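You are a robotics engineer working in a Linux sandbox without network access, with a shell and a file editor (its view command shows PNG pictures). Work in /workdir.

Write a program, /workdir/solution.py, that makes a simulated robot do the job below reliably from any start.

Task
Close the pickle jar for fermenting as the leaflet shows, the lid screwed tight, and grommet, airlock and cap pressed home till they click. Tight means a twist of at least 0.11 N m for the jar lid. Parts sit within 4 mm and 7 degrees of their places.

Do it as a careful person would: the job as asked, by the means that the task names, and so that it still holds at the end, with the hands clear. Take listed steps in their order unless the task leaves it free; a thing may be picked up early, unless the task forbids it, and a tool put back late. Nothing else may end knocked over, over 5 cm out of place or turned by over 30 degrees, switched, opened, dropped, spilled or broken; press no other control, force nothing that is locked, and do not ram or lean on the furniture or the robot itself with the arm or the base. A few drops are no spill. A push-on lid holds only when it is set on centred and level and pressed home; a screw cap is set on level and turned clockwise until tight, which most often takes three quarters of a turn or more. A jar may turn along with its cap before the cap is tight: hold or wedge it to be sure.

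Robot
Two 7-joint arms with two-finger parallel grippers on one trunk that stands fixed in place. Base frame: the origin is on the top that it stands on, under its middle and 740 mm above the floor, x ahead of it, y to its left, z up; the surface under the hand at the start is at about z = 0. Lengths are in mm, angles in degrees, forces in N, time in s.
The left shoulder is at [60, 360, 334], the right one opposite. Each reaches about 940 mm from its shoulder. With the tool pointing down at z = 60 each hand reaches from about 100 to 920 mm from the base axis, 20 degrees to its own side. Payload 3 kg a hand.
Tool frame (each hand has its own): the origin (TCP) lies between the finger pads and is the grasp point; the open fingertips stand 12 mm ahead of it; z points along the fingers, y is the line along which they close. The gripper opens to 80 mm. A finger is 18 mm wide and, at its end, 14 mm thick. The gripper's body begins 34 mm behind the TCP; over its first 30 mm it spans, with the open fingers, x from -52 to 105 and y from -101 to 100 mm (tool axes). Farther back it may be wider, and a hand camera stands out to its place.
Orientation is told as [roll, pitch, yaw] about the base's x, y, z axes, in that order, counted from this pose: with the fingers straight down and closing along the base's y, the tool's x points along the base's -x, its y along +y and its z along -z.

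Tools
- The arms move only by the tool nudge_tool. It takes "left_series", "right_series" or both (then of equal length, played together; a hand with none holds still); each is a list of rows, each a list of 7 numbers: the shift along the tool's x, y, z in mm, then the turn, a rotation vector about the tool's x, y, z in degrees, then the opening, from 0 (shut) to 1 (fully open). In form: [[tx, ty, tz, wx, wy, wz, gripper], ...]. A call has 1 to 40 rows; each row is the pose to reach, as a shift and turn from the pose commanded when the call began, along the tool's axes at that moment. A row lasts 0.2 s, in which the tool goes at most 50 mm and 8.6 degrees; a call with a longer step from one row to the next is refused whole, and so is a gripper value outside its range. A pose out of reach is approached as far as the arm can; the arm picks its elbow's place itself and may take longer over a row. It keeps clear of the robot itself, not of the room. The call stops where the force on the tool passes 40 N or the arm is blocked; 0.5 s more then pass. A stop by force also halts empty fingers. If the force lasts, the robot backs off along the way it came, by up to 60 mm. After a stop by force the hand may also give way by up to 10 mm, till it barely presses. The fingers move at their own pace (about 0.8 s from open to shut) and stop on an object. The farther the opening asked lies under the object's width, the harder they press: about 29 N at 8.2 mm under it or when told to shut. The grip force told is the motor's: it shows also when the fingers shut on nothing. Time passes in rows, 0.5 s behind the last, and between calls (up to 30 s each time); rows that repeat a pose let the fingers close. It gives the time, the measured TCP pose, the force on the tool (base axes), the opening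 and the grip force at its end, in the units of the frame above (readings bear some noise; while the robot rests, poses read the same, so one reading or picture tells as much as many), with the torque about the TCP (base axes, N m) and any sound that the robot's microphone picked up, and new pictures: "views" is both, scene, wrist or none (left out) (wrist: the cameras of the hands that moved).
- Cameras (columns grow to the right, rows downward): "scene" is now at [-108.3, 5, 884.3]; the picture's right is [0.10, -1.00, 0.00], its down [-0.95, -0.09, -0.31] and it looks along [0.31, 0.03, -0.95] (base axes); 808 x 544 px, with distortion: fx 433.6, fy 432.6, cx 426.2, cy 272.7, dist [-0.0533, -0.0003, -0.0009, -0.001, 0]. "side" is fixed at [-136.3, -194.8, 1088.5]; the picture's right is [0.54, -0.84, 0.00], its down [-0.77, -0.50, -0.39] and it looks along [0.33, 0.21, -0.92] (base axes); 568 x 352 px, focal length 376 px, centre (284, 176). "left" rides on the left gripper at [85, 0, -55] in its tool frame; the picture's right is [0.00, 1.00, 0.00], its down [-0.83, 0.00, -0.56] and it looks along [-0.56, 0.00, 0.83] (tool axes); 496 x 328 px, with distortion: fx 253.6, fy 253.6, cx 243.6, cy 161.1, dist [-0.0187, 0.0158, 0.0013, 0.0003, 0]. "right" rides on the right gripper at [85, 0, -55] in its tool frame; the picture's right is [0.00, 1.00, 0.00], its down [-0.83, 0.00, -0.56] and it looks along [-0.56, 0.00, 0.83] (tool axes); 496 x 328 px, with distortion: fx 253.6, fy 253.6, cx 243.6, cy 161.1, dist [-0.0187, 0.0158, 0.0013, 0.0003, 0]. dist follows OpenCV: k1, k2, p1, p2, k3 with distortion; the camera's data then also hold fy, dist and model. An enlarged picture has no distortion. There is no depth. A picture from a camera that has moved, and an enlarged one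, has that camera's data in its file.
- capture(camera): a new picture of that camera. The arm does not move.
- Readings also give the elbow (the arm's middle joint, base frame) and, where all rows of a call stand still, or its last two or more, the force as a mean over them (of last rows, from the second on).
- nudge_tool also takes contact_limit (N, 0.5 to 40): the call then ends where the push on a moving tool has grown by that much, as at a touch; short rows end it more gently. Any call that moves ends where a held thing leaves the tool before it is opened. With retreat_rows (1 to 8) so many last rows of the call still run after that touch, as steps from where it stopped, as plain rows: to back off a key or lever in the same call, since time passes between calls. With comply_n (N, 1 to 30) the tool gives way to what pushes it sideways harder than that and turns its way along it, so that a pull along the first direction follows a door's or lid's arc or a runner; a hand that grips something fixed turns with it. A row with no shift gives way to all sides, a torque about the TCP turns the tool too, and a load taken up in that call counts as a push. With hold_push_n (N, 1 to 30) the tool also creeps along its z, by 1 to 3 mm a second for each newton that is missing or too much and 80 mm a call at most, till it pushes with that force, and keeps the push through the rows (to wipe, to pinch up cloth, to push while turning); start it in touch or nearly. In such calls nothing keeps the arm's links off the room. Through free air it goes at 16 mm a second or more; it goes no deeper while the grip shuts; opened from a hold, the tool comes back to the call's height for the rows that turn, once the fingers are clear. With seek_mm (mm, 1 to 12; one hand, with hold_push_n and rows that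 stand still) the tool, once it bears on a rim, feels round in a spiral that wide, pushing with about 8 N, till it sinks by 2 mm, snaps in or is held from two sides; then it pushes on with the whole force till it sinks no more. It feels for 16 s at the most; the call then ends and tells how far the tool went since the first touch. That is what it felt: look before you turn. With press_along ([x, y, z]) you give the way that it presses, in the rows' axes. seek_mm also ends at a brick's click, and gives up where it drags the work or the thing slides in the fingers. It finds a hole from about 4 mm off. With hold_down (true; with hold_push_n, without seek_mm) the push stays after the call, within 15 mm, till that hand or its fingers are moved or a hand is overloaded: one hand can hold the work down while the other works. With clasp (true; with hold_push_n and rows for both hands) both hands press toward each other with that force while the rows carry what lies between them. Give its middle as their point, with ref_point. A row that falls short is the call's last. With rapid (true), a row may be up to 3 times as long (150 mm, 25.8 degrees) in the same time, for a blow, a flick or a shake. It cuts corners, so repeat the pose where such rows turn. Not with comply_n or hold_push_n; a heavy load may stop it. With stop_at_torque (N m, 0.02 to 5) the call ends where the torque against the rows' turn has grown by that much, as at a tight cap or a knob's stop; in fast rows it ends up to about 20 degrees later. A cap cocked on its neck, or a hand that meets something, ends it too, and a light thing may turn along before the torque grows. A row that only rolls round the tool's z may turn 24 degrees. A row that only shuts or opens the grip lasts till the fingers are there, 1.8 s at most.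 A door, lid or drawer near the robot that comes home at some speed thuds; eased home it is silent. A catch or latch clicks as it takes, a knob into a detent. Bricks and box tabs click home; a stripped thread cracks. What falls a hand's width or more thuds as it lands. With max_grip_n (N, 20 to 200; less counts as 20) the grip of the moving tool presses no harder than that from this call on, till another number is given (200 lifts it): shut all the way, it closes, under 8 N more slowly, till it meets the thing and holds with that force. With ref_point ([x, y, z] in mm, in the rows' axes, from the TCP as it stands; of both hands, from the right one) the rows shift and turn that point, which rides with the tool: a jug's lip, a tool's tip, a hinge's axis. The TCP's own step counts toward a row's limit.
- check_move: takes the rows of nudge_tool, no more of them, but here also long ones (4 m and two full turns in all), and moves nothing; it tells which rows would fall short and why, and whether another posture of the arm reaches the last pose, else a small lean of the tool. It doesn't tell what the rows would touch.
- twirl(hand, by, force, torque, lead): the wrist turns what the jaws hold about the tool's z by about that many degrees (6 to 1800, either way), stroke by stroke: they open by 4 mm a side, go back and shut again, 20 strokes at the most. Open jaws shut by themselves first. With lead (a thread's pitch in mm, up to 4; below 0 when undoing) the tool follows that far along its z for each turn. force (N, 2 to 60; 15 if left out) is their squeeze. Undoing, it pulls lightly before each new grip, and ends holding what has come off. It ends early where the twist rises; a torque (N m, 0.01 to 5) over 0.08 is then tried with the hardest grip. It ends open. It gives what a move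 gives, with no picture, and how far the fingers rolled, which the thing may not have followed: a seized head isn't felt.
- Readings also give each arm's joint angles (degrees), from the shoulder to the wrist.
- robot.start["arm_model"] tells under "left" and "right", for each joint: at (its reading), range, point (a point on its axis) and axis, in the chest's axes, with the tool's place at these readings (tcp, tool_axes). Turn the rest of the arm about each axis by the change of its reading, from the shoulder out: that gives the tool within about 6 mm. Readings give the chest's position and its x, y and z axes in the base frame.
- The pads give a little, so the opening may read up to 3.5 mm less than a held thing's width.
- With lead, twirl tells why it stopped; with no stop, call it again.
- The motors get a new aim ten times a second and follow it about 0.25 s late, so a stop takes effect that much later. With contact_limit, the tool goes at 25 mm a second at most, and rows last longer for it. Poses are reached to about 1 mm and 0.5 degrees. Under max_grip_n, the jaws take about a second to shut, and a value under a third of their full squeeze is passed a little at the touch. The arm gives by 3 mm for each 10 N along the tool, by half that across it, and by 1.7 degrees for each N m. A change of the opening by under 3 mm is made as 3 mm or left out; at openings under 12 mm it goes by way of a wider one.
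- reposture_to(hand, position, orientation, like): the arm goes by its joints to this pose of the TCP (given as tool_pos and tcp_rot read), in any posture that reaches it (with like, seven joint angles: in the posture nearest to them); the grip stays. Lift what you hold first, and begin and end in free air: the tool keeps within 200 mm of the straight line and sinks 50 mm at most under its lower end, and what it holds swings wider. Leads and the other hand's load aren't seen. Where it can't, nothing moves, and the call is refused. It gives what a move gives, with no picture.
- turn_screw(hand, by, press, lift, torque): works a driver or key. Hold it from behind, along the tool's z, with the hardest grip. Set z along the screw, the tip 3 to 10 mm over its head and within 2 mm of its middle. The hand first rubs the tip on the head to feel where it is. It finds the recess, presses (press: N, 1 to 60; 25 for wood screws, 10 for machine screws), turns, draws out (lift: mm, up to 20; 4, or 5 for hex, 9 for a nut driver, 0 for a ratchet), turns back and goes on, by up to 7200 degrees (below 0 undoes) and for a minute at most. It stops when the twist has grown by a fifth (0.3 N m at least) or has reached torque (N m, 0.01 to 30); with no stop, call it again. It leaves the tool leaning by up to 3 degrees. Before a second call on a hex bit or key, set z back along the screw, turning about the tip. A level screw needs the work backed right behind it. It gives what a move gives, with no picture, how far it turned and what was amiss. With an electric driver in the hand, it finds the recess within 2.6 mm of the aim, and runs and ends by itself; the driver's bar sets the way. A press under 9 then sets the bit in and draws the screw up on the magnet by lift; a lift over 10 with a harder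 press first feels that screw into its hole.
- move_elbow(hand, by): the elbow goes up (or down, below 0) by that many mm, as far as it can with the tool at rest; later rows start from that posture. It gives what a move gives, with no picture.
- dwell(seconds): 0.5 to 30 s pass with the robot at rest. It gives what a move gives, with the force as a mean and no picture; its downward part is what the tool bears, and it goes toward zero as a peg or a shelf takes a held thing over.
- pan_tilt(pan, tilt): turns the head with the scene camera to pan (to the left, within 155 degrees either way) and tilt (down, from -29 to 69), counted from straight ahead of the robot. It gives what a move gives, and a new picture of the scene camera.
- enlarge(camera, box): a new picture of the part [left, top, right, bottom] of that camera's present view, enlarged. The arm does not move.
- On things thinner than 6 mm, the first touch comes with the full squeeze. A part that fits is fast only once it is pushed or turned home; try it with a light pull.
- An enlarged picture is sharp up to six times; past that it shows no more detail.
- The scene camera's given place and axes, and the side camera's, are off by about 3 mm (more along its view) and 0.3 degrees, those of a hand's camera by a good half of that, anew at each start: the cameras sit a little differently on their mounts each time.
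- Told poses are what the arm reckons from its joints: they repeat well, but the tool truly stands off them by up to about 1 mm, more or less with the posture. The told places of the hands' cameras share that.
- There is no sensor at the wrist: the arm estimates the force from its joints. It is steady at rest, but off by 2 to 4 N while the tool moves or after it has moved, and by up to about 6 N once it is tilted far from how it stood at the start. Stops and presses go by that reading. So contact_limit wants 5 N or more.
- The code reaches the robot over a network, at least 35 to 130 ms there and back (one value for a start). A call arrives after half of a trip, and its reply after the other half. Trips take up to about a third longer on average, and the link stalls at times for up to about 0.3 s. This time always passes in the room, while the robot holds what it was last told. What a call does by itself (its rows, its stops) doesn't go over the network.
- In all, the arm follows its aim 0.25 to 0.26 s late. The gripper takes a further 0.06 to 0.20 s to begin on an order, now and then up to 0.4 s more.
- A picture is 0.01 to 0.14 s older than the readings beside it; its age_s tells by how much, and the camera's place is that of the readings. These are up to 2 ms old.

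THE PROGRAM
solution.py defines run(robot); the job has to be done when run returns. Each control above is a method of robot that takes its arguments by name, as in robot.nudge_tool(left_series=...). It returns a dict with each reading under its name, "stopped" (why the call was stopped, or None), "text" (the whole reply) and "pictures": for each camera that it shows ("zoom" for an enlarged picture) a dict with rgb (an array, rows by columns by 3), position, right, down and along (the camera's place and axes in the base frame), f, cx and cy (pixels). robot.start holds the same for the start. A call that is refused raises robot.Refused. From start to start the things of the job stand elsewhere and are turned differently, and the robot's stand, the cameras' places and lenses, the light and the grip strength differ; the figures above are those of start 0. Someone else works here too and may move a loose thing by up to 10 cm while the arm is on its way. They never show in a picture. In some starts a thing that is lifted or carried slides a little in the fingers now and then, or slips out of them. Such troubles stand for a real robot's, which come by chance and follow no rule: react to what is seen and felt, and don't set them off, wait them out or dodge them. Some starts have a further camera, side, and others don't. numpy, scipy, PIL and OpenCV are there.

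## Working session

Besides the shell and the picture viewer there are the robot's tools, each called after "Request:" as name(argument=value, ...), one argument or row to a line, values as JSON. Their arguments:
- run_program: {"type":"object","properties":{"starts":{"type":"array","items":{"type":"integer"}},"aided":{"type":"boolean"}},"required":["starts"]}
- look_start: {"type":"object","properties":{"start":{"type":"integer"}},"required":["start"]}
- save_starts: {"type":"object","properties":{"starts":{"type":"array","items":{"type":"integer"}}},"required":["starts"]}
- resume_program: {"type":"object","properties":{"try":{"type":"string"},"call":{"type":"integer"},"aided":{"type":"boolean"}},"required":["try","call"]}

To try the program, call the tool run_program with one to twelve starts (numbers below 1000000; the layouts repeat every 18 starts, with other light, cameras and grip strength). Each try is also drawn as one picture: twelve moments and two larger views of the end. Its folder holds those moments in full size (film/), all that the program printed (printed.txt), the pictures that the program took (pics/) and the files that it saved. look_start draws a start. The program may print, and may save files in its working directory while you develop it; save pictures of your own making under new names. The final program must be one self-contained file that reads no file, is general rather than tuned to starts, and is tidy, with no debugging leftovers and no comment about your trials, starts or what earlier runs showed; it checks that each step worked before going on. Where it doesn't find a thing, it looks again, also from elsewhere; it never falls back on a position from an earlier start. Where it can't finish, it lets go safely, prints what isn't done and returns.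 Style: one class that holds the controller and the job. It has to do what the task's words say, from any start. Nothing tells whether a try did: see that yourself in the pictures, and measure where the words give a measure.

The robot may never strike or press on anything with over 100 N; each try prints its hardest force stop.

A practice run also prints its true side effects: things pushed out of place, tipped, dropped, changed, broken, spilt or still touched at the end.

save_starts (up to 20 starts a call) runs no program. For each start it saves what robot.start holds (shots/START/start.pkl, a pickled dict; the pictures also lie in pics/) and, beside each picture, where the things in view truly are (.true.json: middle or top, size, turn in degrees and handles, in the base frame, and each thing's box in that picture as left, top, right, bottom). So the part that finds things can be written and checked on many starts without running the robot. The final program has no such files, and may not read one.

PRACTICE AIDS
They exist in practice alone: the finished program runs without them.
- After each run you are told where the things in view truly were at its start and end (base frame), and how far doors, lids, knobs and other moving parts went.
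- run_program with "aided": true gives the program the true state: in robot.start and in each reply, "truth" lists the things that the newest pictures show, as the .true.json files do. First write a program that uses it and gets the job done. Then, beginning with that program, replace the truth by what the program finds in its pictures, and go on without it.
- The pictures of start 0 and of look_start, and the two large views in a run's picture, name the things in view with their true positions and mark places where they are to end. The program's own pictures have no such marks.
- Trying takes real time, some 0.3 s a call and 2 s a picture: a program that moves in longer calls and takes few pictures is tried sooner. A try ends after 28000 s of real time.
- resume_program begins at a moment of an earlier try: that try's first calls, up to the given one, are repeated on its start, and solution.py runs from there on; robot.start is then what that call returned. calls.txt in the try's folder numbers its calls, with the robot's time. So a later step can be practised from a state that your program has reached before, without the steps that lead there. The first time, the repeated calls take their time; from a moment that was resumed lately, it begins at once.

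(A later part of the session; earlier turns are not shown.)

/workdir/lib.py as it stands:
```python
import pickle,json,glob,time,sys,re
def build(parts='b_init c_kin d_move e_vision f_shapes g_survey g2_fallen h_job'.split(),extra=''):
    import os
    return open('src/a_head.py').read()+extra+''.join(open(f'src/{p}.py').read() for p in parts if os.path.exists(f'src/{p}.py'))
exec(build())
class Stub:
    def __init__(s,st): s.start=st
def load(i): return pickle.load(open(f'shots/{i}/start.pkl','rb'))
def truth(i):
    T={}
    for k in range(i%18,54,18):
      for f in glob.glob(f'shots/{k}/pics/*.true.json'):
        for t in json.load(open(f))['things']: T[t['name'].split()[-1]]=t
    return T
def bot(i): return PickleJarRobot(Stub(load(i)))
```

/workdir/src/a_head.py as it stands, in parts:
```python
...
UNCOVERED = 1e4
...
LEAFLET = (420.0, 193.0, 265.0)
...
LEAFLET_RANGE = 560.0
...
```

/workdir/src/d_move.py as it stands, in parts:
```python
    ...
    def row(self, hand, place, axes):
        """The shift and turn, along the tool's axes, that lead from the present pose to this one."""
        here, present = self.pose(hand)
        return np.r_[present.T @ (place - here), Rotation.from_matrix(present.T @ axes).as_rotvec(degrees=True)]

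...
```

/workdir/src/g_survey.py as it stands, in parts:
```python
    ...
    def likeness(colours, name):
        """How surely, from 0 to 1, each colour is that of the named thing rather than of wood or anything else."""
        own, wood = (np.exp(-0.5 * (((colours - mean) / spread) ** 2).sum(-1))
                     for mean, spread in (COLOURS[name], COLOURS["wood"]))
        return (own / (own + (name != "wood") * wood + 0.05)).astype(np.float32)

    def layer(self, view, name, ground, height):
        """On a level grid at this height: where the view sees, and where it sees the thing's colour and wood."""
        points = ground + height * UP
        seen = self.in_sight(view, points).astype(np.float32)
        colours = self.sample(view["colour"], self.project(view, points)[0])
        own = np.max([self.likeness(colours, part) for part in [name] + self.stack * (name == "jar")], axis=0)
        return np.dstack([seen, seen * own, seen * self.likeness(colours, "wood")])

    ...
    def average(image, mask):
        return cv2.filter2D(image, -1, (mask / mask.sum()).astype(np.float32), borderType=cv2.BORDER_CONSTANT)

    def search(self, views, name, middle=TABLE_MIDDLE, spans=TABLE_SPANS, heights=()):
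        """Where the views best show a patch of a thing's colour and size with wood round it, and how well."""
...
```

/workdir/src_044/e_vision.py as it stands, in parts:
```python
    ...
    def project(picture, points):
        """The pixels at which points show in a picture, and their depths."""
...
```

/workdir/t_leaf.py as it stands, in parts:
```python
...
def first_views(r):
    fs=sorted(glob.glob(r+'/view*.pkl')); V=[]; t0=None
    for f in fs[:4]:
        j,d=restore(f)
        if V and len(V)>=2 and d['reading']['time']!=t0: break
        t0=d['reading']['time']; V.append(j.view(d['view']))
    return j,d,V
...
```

View /workdir/runs/048_start95/film.png

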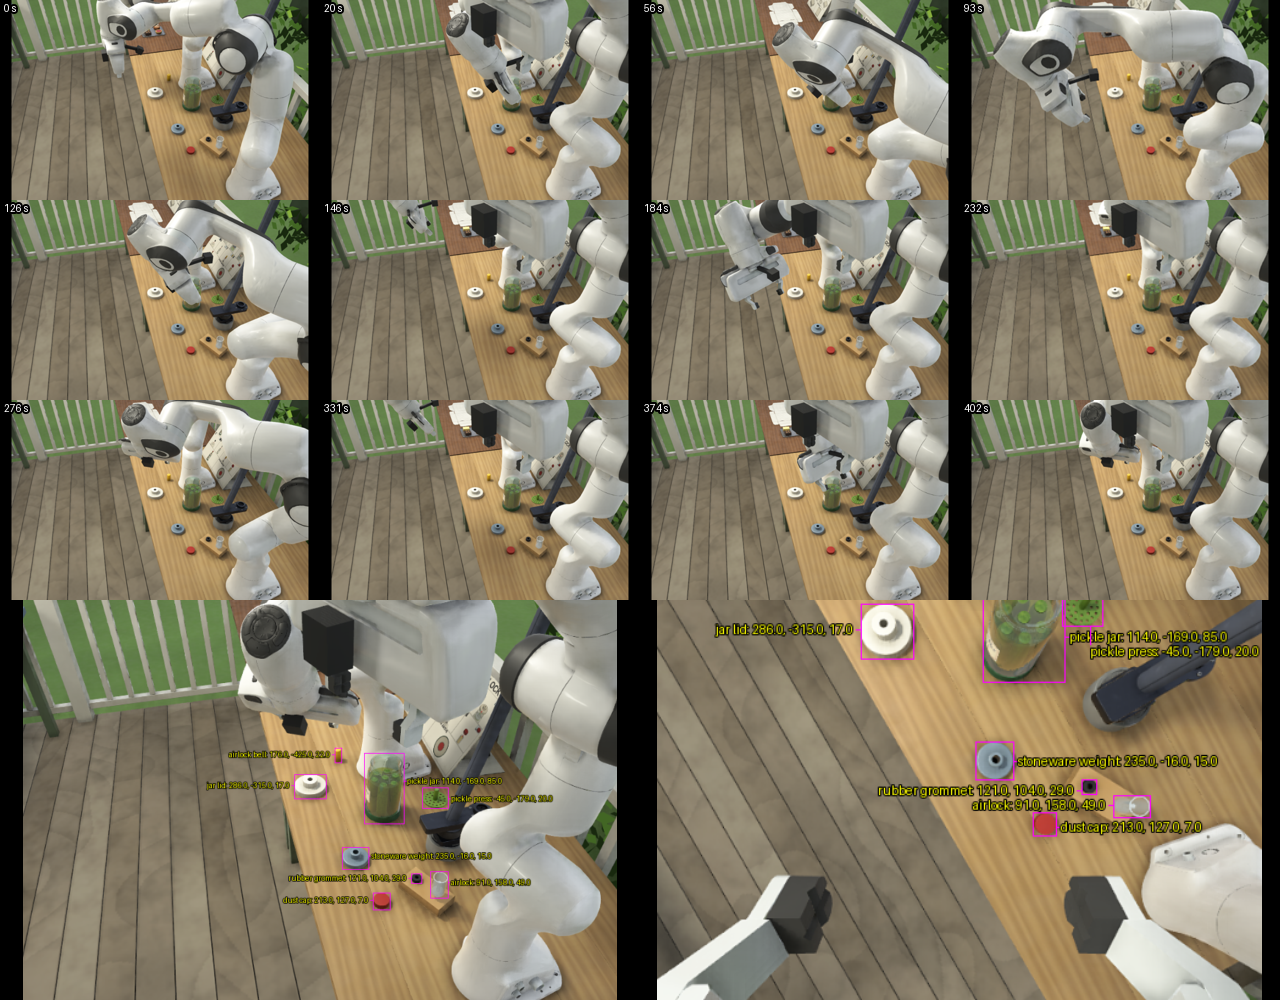

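```bash
cd /workdir && for r in 018_start5 022_start23 034_start23 020_start41 034_start41 021_start59 042_start77; do echo "-- $r"; awk '/== pick_up press/{f=1} f&&n<9{print; n++}' runs/$r/log.txt | cut -c1-170 | grep -v FIT; python3 - <<E
import pickle,glob
for f in sorted(glob.glob('runs/$r/view*.pkl'))[4:6]:
    d=pickle.load(open(f,'rb')); print(d['leaflet'],d['things'].get('press'),d['things'].get('jar'))
E
done 2>&1 | head -90; cat src/g_survey.py
```

```text
-- 018_start5
== pick_up press
  32.4 repos r [-57.5, -274.0, 400.2] [-0.3, -32.0, -59.7] F [0.0, 0.1, -0.8] Mz 0.01 w 79.9 0.0  
   plan ('right', 'park', 20.0, 'room', 15, [126.3, -56.2, 4.3, 151.9, 8.5, 115.9, -170.7])
  33.7 nudge r [-57.5, -273.9, 400.2] [-0.2, -32.0, -59.7] F [0.0, 0.0, -0.8] Mz 0.02 w 36.0 0.0 {'max_grip_n': 200} 
  36.8 nudge r [-55.7, -163.7, 100.3] [0.3, -32.3, -60.4] F [0.7, -0.7, 0.5] Mz -0.01 w 36.0 0.0  
  38.4 nudge r [-46.1, -179.1, 62.5] [-0.2, -31.8, -59.6] F [1.0, -0.4, 0.2] Mz -0.03 w 36.0 0.1  
  39.2 nudge r [-44.6, -178.8, 62.1] [-0.2, -31.7, -60.2] F [0.8, -0.3, -0.3] Mz -0.02 w 36.0 0.1  
  40.0 nudge r [-45.8, -179.3, 61.8] [0.4, -32.3, -60.4] F [0.9, -0.8, -0.1] Mz -0.07 w 36.0 0.1  
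(np.float64(-220.0), np.float64(-460.0), 92) (array([ -48., -180.,    0.]), array([0., 0., 1.])) (array([ 108., -164.,    0.]), array([0., 0., 1.]))
(np.float64(-220.0), np.float64(-460.0), 92) (array([ -48., -180.,    0.]), array([0., 0., 1.])) (array([ 108., -164.,    0.]), array([0., 0., 1.]))
-- 022_start23
== pick_up press
  30.5 repos r [119.2, -698.9, 763.3] [0.2, 0.0, -80.2] F [1.3, 1.6, 0.0] Mz -0.07 w 80.2 0.1   
  34.0 repos l [-118.1, -184.5, 400.1] [0.2, 14.9, -40.3] F [1.6, -1.8, 1.3] Mz 0.16 w 80.2 0.1   
   plan ('left', 'park', 80.0, 'room', 1, [33.9, 25.0, 81.7, 100.0, -10.4, 80.3, 77.7])
  35.4 nudge l [-117.1, -185.3, 399.7] [0.2, 14.9, -39.8] F [3.2, -0.5, 0.9] Mz 0.15 w 35.3 0.0  {'max_grip_n': 200} 
   search grommet 1 [110.0, 5.0, 19.0] 0.46 err [-11.0, -99.0, -0.5] tilt 0
  38.6 nudge l [-37.7, -187.1, 103.6] [-0.1, 14.9, -39.9] F [2.4, -1.9, 1.5] Mz 0.11 w 35.3 0.0   
  39.8 nudge l [-45.7, -178.8, 60.5] [-0.1, 15.0, -40.4] F [1.7, -2.3, 1.5] Mz 0.07 w 35.3 0.1   
(np.float64(468.0), np.float64(-264.0), 92) (array([ -44., -180.,    0.]), array([0., 0., 1.])) (array([ 108., -164.,    0.]), array([0., 0., 1.]))
(np.float64(468.0), np.float64(-264.0), 92) (array([ -44., -180.,    0.]), array([0., 0., 1.])) (array([ 108., -164.,    0.]), array([0., 0., 1.]))
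-- 034_start23
== pick_up press
  45.7 repos r [119.5, -699.1, 763.5] [0.2, 0.2, -80.1] F [1.0, 3.0, -0.4] Mz -0.01 w 80.2 0.0   
  49.6 repos l [-116.8, -185.7, 400.0] [0.1, 14.8, -39.9] F [3.3, -0.7, 2.3] Mz 0.04 w 80.2 0.0   
   plan ('left', 'park', 80.0, 'room', 1, [33.9, 25.0, 81.7, 100.0, -10.4, 80.3, 77.7])
  51.7 nudge l [-117.6, -185.7, 399.8] [0.0, 14.8, -39.9] F [2.9, -0.7, 1.4] Mz 0.02 w 35.3 0.0  {'max_grip_n': 200} 
   search grommet 1 [110.0, 5.0, 19.0] 0.47 err [-11.0, -99.0, -0.5] tilt 0
  54.8 nudge l [-36.9, -185.3, 103.2] [0.1, 15.1, -39.9] F [1.8, -1.8, 1.1] Mz 0.11 w 35.3 0.0   
  56.2 nudge l [-46.3, -179.2, 61.3] [0.1, 15.0, -39.9] F [2.5, 0.5, 0.6] Mz 0.15 w 35.3 0.1   
(np.float64(478.0), np.float64(-254.0), 88) (array([ -44., -180.,    0.]), array([0., 0., 1.])) (array([ 108., -164.,    0.]), array([0., 0., 1.]))
(np.float64(478.0), np.float64(-254.0), 88) (array([ -44., -180.,    0.]), array([0., 0., 1.])) (array([ 108., -164.,    0.]), array([0., 0., 1.]))
-- 020_start41
(np.float64(-206.0), np.float64(-448.0), 88) (array([ -40., -176.,    0.]), array([0., 0., 1.])) (array([ 124., -168.,    0.]), array([0., 0., 1.]))
(np.float64(-206.0), np.float64(-448.0), 88) (array([ -40., -176.,    0.]), array([0., 0., 1.])) (array([ 124., -168.,    0.]), array([0., 0., 1.]))
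-- 034_start41
== pick_up press
  54.6 repos r [119.6, -699.3, 763.2] [-0.1, 0.1, -79.9] F [-0.1, 0.9, 0.3] Mz -0.01 w 80.1 0.0   
  57.9 repos l [-114.1, -182.6, 399.7] [0.0, 15.0, -50.0] F [0.0, -1.7, -0.5] Mz 0.01 w 80.1 0.1   
   plan ('left', 'park', 80.0, 'room', 1, [36.4, 24.5, 79.3, 98.3, -10.4, 83.4, 67.8])
  60.1 nudge l [-114.3, -182.9, 400.5] [0.0, 15.0, -50.0] F [0.9, -0.9, -0.2] Mz -0.02 w 35.9 0.0  {'max_grip_n': 200} 
   search jar 1 [103.0, -161.0, 0.0] 0.36 err [-11.0, 8.0, 0.0] tilt 0
   search grommet 1 [110.0, 5.0, 19.0] 0.46 err [-11.0, -99.0, -0.5] tilt 0
  63.3 nudge l [-34.2, -183.2, 103.1] [0.0, 15.1, -50.0] F [-0.1, 1.2, 1.2] Mz 0.13 w 35.9 0.0   
(np.float64(-210.0), np.float64(-458.0), 88) (array([ -40., -176.,    0.]), array([0., 0., 1.])) (array([ 120., -168.,    0.]), array([0., 0., 1.]))
(np.float64(-210.0), np.float64(-458.0), 88) (array([ -40., -176.,    0.]), array([0., 0., 1.])) (array([ 120., -168.,    0.]), array([0., 0., 1.]))
-- 021_start59
== pick_up press
  29.1 repos r [-53.0, -274.3, 400.4] [0.0, -31.8, -60.0] F [0.9, -0.9, -0.7] Mz 0.1 w 79.9 0.1   
   plan ('right', 'park', 20.0, 'room', 16, [125.8, -56.8, 4.2, 152.1, 8.1, 116.2, -171.3])
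  30.4 nudge r [-53.0, -274.3, 400.3] [0.0, -31.9, -60.1] F [0.0, -1.9, -2.1] Mz -0.02 w 36.4 0.1  {'max_grip_n': 200} 
  33.5 nudge r [-53.4, -164.0, 100.3] [0.0, -32.0, -60.0] F [-0.2, -2.5, 0.0] Mz 0.01 w 36.4 0.0   
  34.9 nudge r [-45.8, -178.3, 61.9] [0.0, -32.1, -60.0] F [0.4, -2.9, -1.7] Mz 0.24 w 36.4 0.0   
  37.0 nudge r [-45.8, -178.8, 35.8] [0.0, -32.1, -60.0] F [1.5, -1.7, -1.3] Mz 0.0 w 36.4 0.0  {'contact_limit': 8} 
(np.float64(468.0), np.float64(-64.0), 88) (array([ -44., -180.,    0.]), array([0., 0., 1.])) (array([ 108., -164.,    0.]), array([0., 0., 1.]))
(np.float64(468.0), np.float64(-64.0), 88) (array([ -44., -180.,    0.]), array([0., 0., 1.])) (array([ 108., -164.,    0.]), array([0., 0., 1.]))
-- 042_start77
== pick_up press
  42.4 repos r [119.8, -698.8, 763.5] [-0.2, 0.1, -80.0] F [1.7, -1.5, 0.0] Mz -0.08 w 79.9 0.0   
  46.5 repos l [-117.3, -185.3, 399.7] [0.1, 15.0, -40.0] F [-0.8, -1.5, 0.7] Mz 0.01 w 79.9 0.1   
   plan ('left', 'park', 80.0, 'room', 1, [33.9, 25.0, 81.7, 100.0, -10.3, 80.3, 77.7])
  49.7 nudge l [-117.2, -185.4, 400.2] [0.1, 15.0, -39.9] F [-0.5, -1.9, 1.2] Mz -0.04 w 36.4 0.0  {'max_grip_n': 20} 
   search grommet 1 [110.0, 47.5, 19.0] 0.46 err [-11.0, -56.5, -0.5] tilt 0
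  52.9 nudge l [-38.2, -186.6, 103.0] [0.1, 15.1, -40.0] F [-0.6, -1.7, 0.1] Mz -0.02 w 36.4 0.0   
  54.7 nudge l [-46.1, -178.5, 61.2] [0.0, 15.0, -40.0] F [-0.4, -1.3, 1.6] Mz 0.01 w 36.4 0.2   
(np.float64(478.0), np.float64(-294.0), 92) (array([ -44., -180.,    0.]), array([0., 0., 1.])) (array([ 108., -164.,    0.]), array([0., 0., 1.]))
(np.float64(478.0), np.float64(-294.0), 92) (array([ -44., -180.,    0.]), array([0., 0., 1.])) (array([ 108., -164.,    0.]), array([0., 0., 1.]))

    # ------------------------------------------------------------------ finding things

    def view(self, picture, wood=None):
        """Adds to a picture the depth at which the robot shows in it and its colours relative to the table's wood."""
        balls = [self.mast] + [np.c_[self.bulk(hand, self.joints(hand))[0], self.balls[:, 3]] for hand in HANDS]
        for hand in HANDS:
            place, axes = self.pose(hand)
            fingers = self.finger_balls(self.reading[hand + "_width"])
            balls.append(np.c_[place + fingers[:, :3] @ axes.T, fingers[:, 3] + 4])
        balls = np.vstack(balls)
        pixels, depths = self.project(picture, balls[:, :3])
        slant = np.linalg.norm(balls[:, :3] - picture["position"], axis=1) / np.maximum(depths, 1)
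        cover = np.full(picture["rgb"].shape[:2], UNCOVERED, np.float32)
        for i in np.argsort(-depths):
            if depths[i] > 1.5 * balls[i, 3] + 40 and slant[i] < 1.8:
                radius = (balls[i, 3] + 2) * picture["f"] / depths[i] * np.sqrt(slant[i])
                cv2.circle(cover, tuple(pixels[i].astype(int).tolist()), int(radius) + 1, float(depths[i]), -1)
        red, green, blue = np.moveaxis(np.log(picture["rgb"].astype(np.float32) + 6), -1, 0)
        view = dict(picture, cover=cover, colour=np.dstack([red - green, blue - green, green]))
        if wood is None:
            table = self.ground(TABLE_MIDDLE, (280, 520), 15)
            colours = self.sample(view["colour"], self.project(view, table)[0])
            woody = self.in_sight(view, table) & (np.abs(colours[..., :2] - WOOD) < WOOD_SPREAD).all(axis=-1)
            if woody.sum() < 60:
                return None
            wood = np.median(colours[woody], axis=0)
        return dict(view, colour=view["colour"] - wood, wood=wood)

    def in_sight(self, view, points):
        """Which points lie in the picture and are not hidden by the robot."""
        pixels, depths = self.project(view, points)
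        return (depths > 50) & (self.sample(view["cover"], pixels) > depths)

    def cover(self, view, points):
        """Marks the part of a view that a convex thing with these points on it takes up."""
        pixels, depths = self.project(view, points)
        near = depths > 0.55 * np.linalg.norm(points - view["position"], axis=1)
        if near.sum() > 2:
            cv2.fillConvexPoly(view["cover"], cv2.convexHull(pixels[near].astype(np.int32)), 0)

    def cover_thing(self, view, name, place, axis):
        self.cover(view, self.surface(name, place, axis, 3))

    def cover_leaflet(self, view):
        if self.leaflet is not None:
            x, y, heading = self.leaflet
            along, across = self.lattice((1, 1), 0.0625).T
            faces = np.c_[along / 2, across / 2, 1 - np.abs(across)] * LEAFLET
            self.cover(view, Rotation.from_euler("z", heading, degrees=True).apply(faces) + [x, y, 0])

    @staticmethod
    def likeness(colours, name):
        """How surely, from 0 to 1, each colour is that of the named thing rather than of wood or anything else."""
        own, wood = (np.exp(-0.5 * (((colours - mean) / spread) ** 2).sum(-1))
                     for mean, spread in (COLOURS[name], COLOURS["wood"]))
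        return (own / (own + (name != "wood") * wood + 0.05)).astype(np.float32)

    def layer(self, view, name, ground, height):
        """On a level grid at this height: where the view sees, and where it sees the thing's colour and wood."""
        points = ground + height * UP
        seen = self.in_sight(view, points).astype(np.float32)
        colours = self.sample(view["colour"], self.project(view, points)[0])
        own = np.max([self.likeness(colours, part) for part in [name] + self.stack * (name == "jar")], axis=0)
        return np.dstack([seen, seen * own, seen * self.likeness(colours, "wood")])

    @staticmethod
    def ground(middle, spans, step):
        """A grid of points on the table."""
        x, y = (centre + np.arange(-span, span + 1, step) for centre, span in zip(middle, spans))
        return np.dstack(np.meshgrid(x, y, [0.0], indexing="ij")).reshape(len(x), len(y), 3)

    @staticmethod
    def average(image, mask):
        return cv2.filter2D(image, -1, (mask / mask.sum()).astype(np.float32), borderType=cv2.BORDER_CONSTANT)

    def search(self, views, name, middle=TABLE_MIDDLE, spans=TABLE_SPANS, heights=()):
        """Where the views best show a patch of a thing's colour and size with wood round it, and how well."""
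        radius, heights = SLICES[name][0], heights or SLICES[name][1]
        step = 2.5 if radius < 20 else 4.0
        ground = self.ground(middle, spans, step) + PARTS["lid"].seat * (name == self.vessel() == "lid") * UP
        distance = np.linalg.norm(self.ground((0, 0), [step * ((radius + 18) // step)] * 2, step), axis=-1)
        total, weight = 0, 0.25
        for view in views:
            layers = np.array([self.layer(view, name, ground, height) for height in heights])
            layers = np.dstack([layers[..., :2].min(axis=0), layers[..., 0].min(axis=0) * layers[..., 2].max(axis=0)])
            inside = self.average(layers, distance < radius - 1)
            ring = self.average(layers, (distance > radius + 4) & (distance < radius + 16))
            sight = inside[..., 0] ** 2 * np.clip(ring[..., 0], 0, 1) ** 0.5
            inside, ring = (part / (part[..., :1] + 0.01) for part in (inside, ring))
            total = total + sight * (inside[..., 1] - ring[..., 1]) * (0.25 + 0.75 * ring[..., 2])
            weight = weight + sight
        score = total / weight
        best = np.unravel_index(score.argmax(), score.shape)
        return ground[best] + FOOT_HEIGHTS.get(name, 0) * UP, score[best]

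    def search_leaflet(self, views):
        """The place and heading near the jar at which the views best show the folded leaflet with wood round it."""
        jar = self.search(views, "jar")[0]
        ground, local = self.ground(jar[:2], [LEAFLET_RANGE + 240] * 2, 10), self.ground((0, 0), (270, 270), 10)
        shares = np.array([0.02, 0.3, 0.6, 0.85])
        layers = np.array([[self.layer(view, "leaflet", ground, share * LEAFLET[2]) for view in views] for share in shares])
        paper = (layers @ [1, 1, -3]).sum(axis=1) / (layers[..., 0].sum(axis=1) + 0.5)
        wood, near = layers[0, ..., 2].max(axis=0), np.linalg.norm(ground - jar, axis=-1) < LEAFLET_RANGE
        found = []
        for heading in range(0, 180, 4):
            along, across = np.moveaxis(np.abs(Rotation.from_euler("z", -heading, degrees=True).apply(
                local.reshape(-1, 3)).reshape(local.shape)[..., :2]) - np.divide(LEAFLET[:2], 2), -1, 0)
            score = np.mean([self.average(level, np.maximum(along, across + share * LEAFLET[1] / 2) < 0)
                             for share, level in zip(shares, paper)], axis=0)
            score = score * self.average(wood, np.abs(np.maximum(along, across) - 20) < 15) * near
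            best = np.unravel_index(score.argmax(), score.shape)
            found.append((score[best], *ground[best][:2], heading))
        return max(found)[1:]

    def picture(self, camera):
        picture = self.call("capture", camera=camera)["pictures"][camera]
        return self.mounted(camera, picture) if camera in HANDS else picture

    def look(self, cameras):
        """New views of these cameras, as far as they show the table, with a held part covered."""
        views = [view for view in map(self.view, map(self.picture, cameras)) if view is not None]
        for view in views if self.held else ():
            self.cover_thing(view, *self.held_part())
        return views

    def covered(self, views, names):
        """Copies of the views with the leaflet and these things covered."""
        views = [dict(view, cover=view["cover"].copy()) for view in views]
        for view in views:
            self.cover_leaflet(view)
            for name in self.things.keys() & names:
                self.cover_thing(view, name, *self.things[name])
        return views

    def fixed_cameras(self):
        return [camera for camera in self.robot.start["pictures"] if camera not in HANDS]

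    def look_from(self, spot):
        """Points a hand's camera straight down from a spot high above the table and gives its view."""
        hands = [self.held[0]] if self.held else HANDS
        turns = [(self.rotation(0, CAMERA_PITCH, yaw), abs(yaw) / 20) for yaw in (0, -15, 15, -60, 60, 180)]
        offset = self.mounts[hands[0]]["position"]
        plan = self.approach(self.plan(hands, [(spot - axes @ offset, axes, cost, 0 * UP) for axes, cost in turns]))
        return self.look([plan["hand"]]) if plan else []

    def survey(self, wanted):
        """Looks over the table, from further places if need be, till the wanted things are found."""
        first = self.leaflet is None
        self.views = self.look_from(np.array(LOOKOUTS[0], float))
        for count, spot in enumerate(LOOKOUTS[1:]):
            self.views += self.look_from(np.array(spot, float)) + self.look(self.fixed_cameras())
            if first:
                self.leaflet = self.search_leaflet(self.views)
            found = self.find_things(1 - 0.1 * count)
            missing = [name for name in wanted if name not in found]
            if not missing and count >= min(self.attempt - 1, 3):
                return
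        raise RuntimeError("this was not found: " + ", ".join(missing))

    def on_table(self, name):
        """Whether a large part shows clearly anywhere on the table."""
        views = [view for spot in LOOKOUTS for view in self.look_from(np.array(spot, float))]
        return self.spot(views + self.look(self.fixed_cameras()), name, self.loose(), 1) is not None

    def vessel(self):
        """The thing by which the jar is best seen from above."""
        return "lid" if "lid" in self.stack else "jar"

    def loose(self):
        """The jar and the parts that stand about, the largest first."""
        taken = ["jar", *self.stack, self.stray, self.held and self.held[1]]
        return [self.vessel()] + [name for name in SLICES if name not in taken]

    def spot(self, views, name, others, strictness, *area):
        """Where the views show a thing clearly enough once the others are covered, or None."""
        stack = ["jar"] + self.stack if name != self.vessel() else []
        place, score = self.search(self.covered(views, others + stack), name, *area)
        return place if score > strictness * (JAR_SIGHTED if name == self.vessel() else SIGHTED) else None

    def find_things(self, strictness):
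        """Searches the survey's views for the jar and the loose parts and gives those that show."""
        found = []
        for name in self.loose():
            area = ()
            if name == "airlock" and "grommet" in found:
                area = self.things["grommet"][0][:2], (75, 75)
            elif name == self.vessel() and self.stack:
                area = self.things[name][0][:2], (125, 125)
            place = self.spot(self.views, name, found, strictness * (0.75 if area else 1), *area)
            if place is not None:
                self.note(name, place)
                found.append(name)
        if {"grommet", "airlock"} <= set(found):
            self.things["block"] = ((self.things["grommet"][0] + self.things["airlock"][0]) / 2 * [1, 1, 0], UP)
        return found

    def note(self, name, place):
        """Notes where a thing stands, and with it those that it stands together with."""
        stack = ["jar"] + self.stack
        company = stack if name in stack and name != "press" else ["block"] * (name == "airlock" != self.stray)
        was, axis = self.things.get(name, (place, UP))
        for other in self.things.keys() & company:
            self.things[other] = (self.things[other][0] + (place - was) * [1, 1, 0], UP)
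        self.things[name] = (place, axis)

    def glance(self, hand):
        """Looks whether the things in a hand's view are still in their places, and tells if one has been moved."""
        views, moved = self.look([hand]), False
        for name in self.loose() if views else ():
            was, others = self.things[name][0], [other for other in self.loose() if other != name]
            place = self.spot(views, name, others, 1.25, was[:2], (125, 125))
            top = was + (SLICES[name][1][-1] - FOOT_HEIGHTS.get(name, 0)) * UP
            if (place is not None and np.linalg.norm((place - was)[:2]) > (28 if name == self.vessel() else 20)
                    and self.in_sight(self.covered(views, others)[0], top)):
                self.note(name, place)
                moved = True
        return moved

    def zoom(self, hand, points, radius):
        """An enlarged picture, from a hand's camera, of all that lies within this radius of the points."""
        camera = self.mounted(hand, self.robot.start["pictures"][hand])
        size = np.array(camera["rgb"].shape[1::-1])
        pixels, depths = self.project(camera, np.array(points))
        reach = (radius * camera["f"] / np.maximum(depths, 30))[:, None] * 1.1
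        box = np.clip([(pixels - reach).min(axis=0), (pixels + reach).max(axis=0)], 0, size).astype(int)
        if (box[1] - box[0]).min() < 12:
            raise RuntimeError(f"what the {hand} camera should see is out of its view")
        return self.mounted(hand, self.call("enlarge", camera=hand, box=box.ravel().tolist())["pictures"]["zoom"])

    def close_up(self, hand, name, place, axis, margin):
        """An enlarged picture of a thing, or of the top of a tall one."""
        radius, height = self.extent(name)
        return self.zoom(hand, place + np.outer([max(height - 90, 0), height], axis), radius + margin)

    def pinpoint(self, hand, name, span, rise=0.0, trust=0.0):
        """Measures a standing thing's place in a close-up and gives it, with how well the outline fits."""
        place, axis = self.things[name]
        others = [self.held_part()] if self.held else []
        # Of a bell in the airlock the top still shows, through the cup's mouth.
        others += [(other, self.things[other][0] - 8 * (name == "bell") * UP, UP) for other in self.stack if other != name]
        freedoms, spans = (np.r_[SLIDE, RAISE], (span, span, rise)) if rise else (SLIDE, (span, span))
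        picture = self.close_up(hand, name, place, axis, span + 3)
        place, _, quality = self.fit(picture, name, place, axis, freedoms, spans, others, trust)
        return place, quality

    def held_part(self):
        """The name, place and axis of the part in the hand."""
        hand, name, offset, axis = self.held
        place, axes = self.pose(hand)
        return name, place + axes @ offset, axes @ axis

    def check_held(self):
        hand, name = self.held[:2]
        if abs(self.reading[hand + "_width"] - PARTS[name].width) > 7:
            if np.linalg.norm((self.held_part()[1] - self.seat(name))[:2]) < 25:
                self.lost_over_jar = name
            self.held = None
            raise RuntimeError(f"the {name} is not in the {hand} hand")

    def measure_held(self, strict=True):
        """Measures in a close-up how the held part sits between the fingers."""
        self.check_held()
        hand = self.held[0]
        name, place, axis = self.held_part()
        tool, axes = self.pose(hand)
        picture = self.close_up(hand, name, place, axis, 10)
        swing = axes[:, 1] / max(self.extent(name)[0], self.extent(name)[1] / 2)
        freedoms, spans = [np.r_[axes[:, 0], 0, 0, 0], np.r_[axes[:, 2], 0, 0, 0], np.r_[0, 0, 0, swing]], (7, 7, 5)
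        if self.angle(self.unit(picture["position"] - tool), axis) < 32:
            # Seen from its end, it does not show how it leans.
            freedoms, spans = freedoms[:2], spans[:2]
        if name == "grommet":
            # Squeezed flat between black pads, it shows too little for more than how far it has slid down.
            picture["right"] = picture["right"] * min((self.reading[hand + "_width"] + 2) / (2 * self.extent(name)[0]), 1)
            freedoms, spans = RAISE, (4,)
        for scope in (1, 1.8):
            foot, lean, quality = self.fit(picture, name, place, axis, freedoms, scope * np.array(spans), trust=TRUST)
            if quality > (GLASS_FITS if name == "airlock" else FITS) or name == "grommet":
                self.held = (hand, name, (foot - tool) @ axes, lean @ axes)
                return
        if strict:
            raise RuntimeError(f"the {name} does not sit in the {hand} hand as it should")
```

```bash
cd /workdir && cat t_leaf4.py; python3 - <<'E'
from lib import *
for i in range(18):
    T=truth(i); l=T.get('leaflet'); print(i,l and (l['centre'],l['yaw'],l['size']),'jar',T['jar']['centre'][:2], 'side' in load(i)['pictures'], np.round(load(i)['pictures']['scene']['position']))
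import collections
R=collections.defaultdict(list)
for d in sorted(glob.glob('runs/0[34]*_start*')):
    v=sorted(glob.glob(d+'/view*.pkl'))
    if len(v)<6: continue
    for f in v[4:9]:
        x=pickle.load(open(f,'rb'))
        if x['leaflet'] is not None and len(x['things'])>5:
            R[int(d.split('start')[1])%18].append(tuple(int(a) for a in x['leaflet'])); break
for k in sorted(R): print(k,R[k])
E
```

```text
from t_leaf import *
for r in sorted(glob.glob('runs/018_*')):
    j,d,V=first_views(r); i=int(r.split('start')[1])
    t=d['truth'].get('leaflet') or truth(i).get('leaflet',dict(centre=[-215,-455],yaw=92))
    pts=Rotation.from_euler('z',t['yaw'],degrees=True).apply(np.c_[j.lattice((180,25),10),np.full(37*5,80)])+[*t['centre'][:2],0]
    o=''
    for v in V:
        s=j.in_sight(v,pts)
        if s.sum()>20: o+=' %s'%np.median(j.sample(v['colour'],j.project(v,pts[s])[0]),0).round(2)
    p,s=j.search(V,'jar'); g,S=j.dbg; tp=np.array(truth(i)['jar']['centre'][:2]); far=np.linalg.norm(g[...,:2]-tp,axis=-1)>70
    print(i,o,'jar %.2f/%.2f'%(S[~far].max(),S[far].max()),'dist',round(np.linalg.norm(tp-t['centre'][:2])))
for i in range(18):
    T=truth(i)
    if 'leaflet' in T: print(i,np.subtract(T['leaflet']['centre'],T['jar']['centre'])[:2],end=' ')
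0 ([443.0, 295.0, 133.0], -97.0, [420.0, 193.0, 265.0]) jar [163.0, -6.0] True [-108.    5.  884.]
1 ([421.0, 316.0, 133.0], -93.0, [420.0, 193.0, 265.0]) jar [165.0, 52.0] True [-109.   10.  884.]
2 ([432.0, 312.0, 133.0], -100.0, [420.0, 193.0, 265.0]) jar [173.0, 55.0] True [-108.   -4.  885.]
3 ([424.0, 283.0, 133.0], -92.0, [420.0, 193.0, 265.0]) jar [140.0, 48.0] True [-235. -295.  907.]
4 ([514.0, 272.0, 133.0], -90.0, [420.0, 193.0, 265.0]) jar [190.0, -10.0] True [-96.  18. 896.]
5 None jar [114.0, -169.0] True [-49. 344. 986.]
6 ([491.0, 338.0, 133.0], -99.0, [420.0, 193.0, 265.0]) jar [196.0, 41.0] True [ 539.  614. 1074.]
7 ([422.0, 408.0, 133.0], -96.0, [420.0, 193.0, 265.0]) jar [229.0, 28.0] True [1052.   22. 1264.]
8 ([158.0, -10.0, 133.0], 91.0, [420.0, 193.0, 265.0]) jar [404.0, 225.0] True [1216.  991.  920.]
9 ([458.0, 284.0, 133.0], -76.0, [420.0, 193.0, 265.0]) jar [195.0, 5.0] True [665. 693. 764.]
10 ([468.0, 224.0, 133.0], -105.0, [420.0, 193.0, 265.0]) jar [148.0, -10.0] True [ 751. -171.  998.]
11 ([521.0, 239.0, 133.0], -92.0, [420.0, 193.0, 265.0]) jar [139.0, 13.0] True [462. 680. 799.]
12 ([445.0, 269.0, 133.0], -100.0, [420.0, 193.0, 265.0]) jar [178.0, 8.0] True [-469. -387.  670.]
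13 ([487.0, 284.0, 133.0], -89.0, [420.0, 193.0, 265.0]) jar [193.0, 16.0] True [ 320. -666.  776.]
14 ([399.0, 167.0, 133.0], -97.0, [420.0, 193.0, 265.0]) jar [162.0, 33.0] True [-103.   22.  891.]
15 ([421.0, 373.0, 133.0], -103.0, [420.0, 193.0, 265.0]) jar [150.0, -20.0] True [ 756. -283.  973.]
16 ([402.0, 399.0, 133.0], -83.0, [420.0, 193.0, 265.0]) jar [157.0, 11.0] True [-108.   10.  885.]
17 ([504.0, 241.0, 133.0], -96.0, [420.0, 193.0, 265.0]) jar [178.0, 1.0] True [ 818. -292.  865.]
0 [(444, 290, 80), (438, 290, 84)]
1 [(430, 310, 88), (420, 314, 88)]
2 [(430, 310, 80), (428, 308, 80), (432, 308, 80)]
3 [(430, 280, 88), (426, 270, 88)]
4 [(512, 266, 92), (532, 272, 92)]
5 [(478, -254, 88), (-210, -458, 88), (478, -294, 92), (-82, -324, 172)]
6 [(476, 342, 84), (546, 212, 172)]
7 [(420, 406, 84), (422, 410, 84), (426, 404, 84)]
8 [(152, -2, 88), (162, -12, 92), (150, -12, 88), (154, -6, 92)]
9 [(460, 282, 96), (460, 278, 108)]
10 [(468, 222, 76), (458, 222, 88), (468, 206, 76)]
11 [(524, 238, 88), (514, 242, 88), (520, 232, 88), (514, 236, 92)]
12 [(456, 264, 80), (446, 260, 80), (450, 262, 80)]
13 [(486, 290, 92), (486, 290, 92), (486, 280, 96)]
14 [(398, 172, 84), (396, 174, 84), (394, 174, 84)]
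15 [(418, 374, 76), (434, 362, 84)]
16 [(414, 398, 100), (400, 402, 96)]
17 [(500, 236, 84), (506, 244, 84)]
```

```bash
cd /workdir && cat t_leaf.py | head -30; python3 - <<'E'
from lib import *
print([i for i in range(54) if 'side' not in load(i)['pictures']])
E
ls runs | wc -l; du -sh runs; df -h /workdir | tail -1
```

```text
from t_view import *
def first_views(r):
    fs=sorted(glob.glob(r+'/view*.pkl')); V=[]; t0=None
    for f in fs[:4]:
        j,d=restore(f)
        if V and len(V)>=2 and d['reading']['time']!=t0: break
        t0=d['reading']['time']; V.append(j.view(d['view']))
    return j,d,V
if __name__=='__main__':
  for r in sorted(glob.glob(sys.argv[1])):
    j,d,V=first_views(r)
    t=d['truth'].get('leaflet') or truth(int(r.split('start')[1])).get('leaflet',dict(centre=[0,0],yaw=0))
    j.things={}; L=j.search_leaflet(V); s=0
    print(r,len(V),np.round(L),'%.2f'%s,t['centre'][:2],t['yaw']%180)
[]
162
9.2G	runs
/dev/vda        252G   11G   71G  14% /
```

```bash
cd /workdir && cat > t_leaf5.py <<'E'
from t_leaf import *
import lib
src=open('src/g_survey.py').read()
def sl(self,views):
        jar = self.search(views, "jar")[0]
        ground, local = self.ground(jar[:2], [LEAFLET_RANGE + 240] * 2, 10), self.ground((0, 0), (270, 270), 10)
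        shares = np.array([0.02, 0.3, 0.6, 0.85])
        layers = np.array([[self.layer(view, "leaflet", ground, share * LEAFLET[2]) for view in views] for share in shares])
        paper = (layers @ [1, 1, -3]).sum(axis=1) / (layers[..., 0].sum(axis=1) + 0.5)
        wood, near = layers[0, ..., 2].max(axis=0), np.linalg.norm(ground - jar, axis=-1) < LEAFLET_RANGE
        found = []
        for heading in range(0, 180, 4):
            along, across = np.moveaxis(np.abs(Rotation.from_euler("z", -heading, degrees=True).apply(
                local.reshape(-1, 3)).reshape(local.shape)[..., :2]) - np.divide(LEAFLET[:2], 2), -1, 0)
            score = np.mean([self.average(level, np.maximum(along, across + share * LEAFLET[1] / 2) < 0)
                             for share, level in zip(shares, paper)], axis=0)
            score = score * self.average(wood, np.abs(np.maximum(along, across) - 20) < 15) * near
            best = np.unravel_index(score.argmax(), score.shape)
            found.append((score[best], *ground[best][:2], heading))
        return max(found)
def true_leaf(i):
    t=truth(i).get('leaflet',dict(centre=[-215,-457],yaw=90)); return np.r_[t['centre'][:2],t['yaw']%180]
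if __name__=='__main__':
  out=[]
  for r in sorted(glob.glob('runs/0*_start*')):
    if len(glob.glob(r+'/view*.pkl'))<5: continue
    try: j,d,V=first_views(r)
    except Exception as e: continue
    if d['leaflet'] is not None or len(V)<3 or any(v is None for v in V): continue
    i=int(r.split('start')[1]); j.things={}; j.stack=[]; L=sl(j,V); t=true_leaf(i%18)
    out.append((i%18,r,len(V),round(float(L[0]),2),np.round(L[1:]).tolist(),round(np.linalg.norm(np.array(L[1:3])-t[:2])),round(abs((L[3]-t[2]+90)%180-90))))
  pickle.dump(out,open('leaf5.pkl','wb'))
  for o in sorted(out):
    if o[5]>30 or o[6]>10 or o[3]<0.7: print(o)
  print(len(out),np.percentile([o[3] for o in out if o[5]<=30],[0,5,25,50]))
E
time python3 t_leaf5.py
```

```text
(4, 'runs/018_start4', 4, 0.65, [496.0, 268.0, 92.0], 18, 2)
(4, 'runs/022_start22', 4, 0.67, [512.0, 272.0, 92.0], 2, 2)
(4, 'runs/042_start76', 4, 0.62, [512.0, 266.0, 92.0], 6, 2)
(4, 'runs/048_start94', 4, 0.54, [532.0, 272.0, 92.0], 18, 2)
(5, 'runs/021_start59', 4, 0.62, [468.0, -64.0, 88.0], 788, 2)
(5, 'runs/022_start23', 4, 0.56, [468.0, -264.0, 92.0], 710, 2)
(5, 'runs/034_start23', 4, 0.62, [478.0, -254.0, 88.0], 722, 2)
(5, 'runs/042_start77', 4, 0.64, [478.0, -294.0, 92.0], 712, 2)
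(5, 'runs/048_start95', 4, 0.43, [-82.0, -324.0, 172.0], 188, 82)
(6, 'runs/019_start24', 4, 0.66, [466.0, 300.0, 96.0], 45, 15)
(6, 'runs/042_start78', 4, 0.47, [476.0, 342.0, 84.0], 16, 3)
(6, 'runs/048_start96', 4, 0.52, [546.0, 212.0, 172.0], 137, 89)
(9, 'runs/018_start9', 4, 0.55, [466.0, 288.0, 100.0], 9, 4)
(9, 'runs/046_start81', 4, 0.59, [460.0, 282.0, 96.0], 3, 8)
(9, 'runs/048_start99', 4, 0.65, [460.0, 278.0, 108.0], 6, 4)
(10, 'runs/046_start82', 4, 0.7, [458.0, 222.0, 88.0], 10, 13)
(11, 'runs/034_start65', 4, 0.69, [514.0, 242.0, 88.0], 8, 0)
(11, 'runs/046_start83', 4, 0.37, [520.0, 232.0, 88.0], 7, 0)
(12, 'runs/019_start30', 4, 0.63, [446.0, 260.0, 80.0], 9, 0)
(12, 'runs/020_start48', 4, 0.68, [446.0, 264.0, 80.0], 5, 0)
(12, 'runs/022_start30', 4, 0.63, [446.0, 260.0, 80.0], 9, 0)
(13, 'runs/046_start85', 4, 0.48, [486.0, 280.0, 96.0], 4, 5)
(14, 'runs/020_start50', 4, 0.8, [430.0, 316.0, 64.0], 152, 19)
(15, 'runs/019_start33', 4, 0.69, [408.0, 364.0, 80.0], 16, 3)
(15, 'runs/020_start51', 4, 0.67, [424.0, 370.0, 76.0], 4, 1)
(15, 'runs/022_start51', 4, 0.68, [424.0, 370.0, 76.0], 4, 1)
(15, 'runs/023_start51', 4, 0.67, [424.0, 370.0, 76.0], 4, 1)
(17, 'runs/017_start17', 4, 0.56, [518.0, 240.0, 88.0], 14, 4)
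(17, 'runs/018_start17', 4, 0.54, [518.0, 240.0, 88.0], 14, 4)
115 [0.37  0.553 0.745 0.84 ]
real	3m54.053s
user	2m14.391s
sys	0m1.041s
```

```bash
cd /workdir && cat > t_leaf6.py <<'E'
from t_leaf5 import *
rows=[]
for r in sys.argv[1:]:
    j,d,V=first_views(r); i=int(r.split('start')[1]); j.things={}; j.stack=[]; L=sl(j,V); t=true_leaf(i%18); row=[]
    for v in V:
        im=v['rgb'].copy()
        lk=j.likeness(v['colour'],'leaflet'); wd=j.likeness(v['colour'],'wood')
        m=np.dstack([wd*255,lk*255,(v['cover']<UNCOVERED)*200]).astype(np.uint8).copy()
        for (x,y,h),c in ((t,(0,255,0)),(L[1:],(255,0,255))):
            P=np.array([[-.5,-.5,0],[.5,-.5,0],[.5,0,1],[-.5,0,1],[-.5,-.5,0],[-.5,.5,0],[.5,.5,0],[.5,0,1],[-.5,0,1],[-.5,.5,0]])*LEAFLET
            px,dp=j.project(v,Rotation.from_euler('z',h,degrees=True).apply(P)+[x,y,0])
            if (dp>100).all(): cv2.polylines(im,[px.astype(np.int32)],False,c,1)
        row.append(np.vstack([cv2.resize(im,(400,264)),cv2.resize(m,(400,264))]))
    rows.append(np.hstack(row))
from PIL import Image
Image.fromarray(np.vstack(rows)).save('v/a.png')
E
python3 t_leaf6.py runs/048_start95 runs/048_start96
```

```text
(no output)
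```

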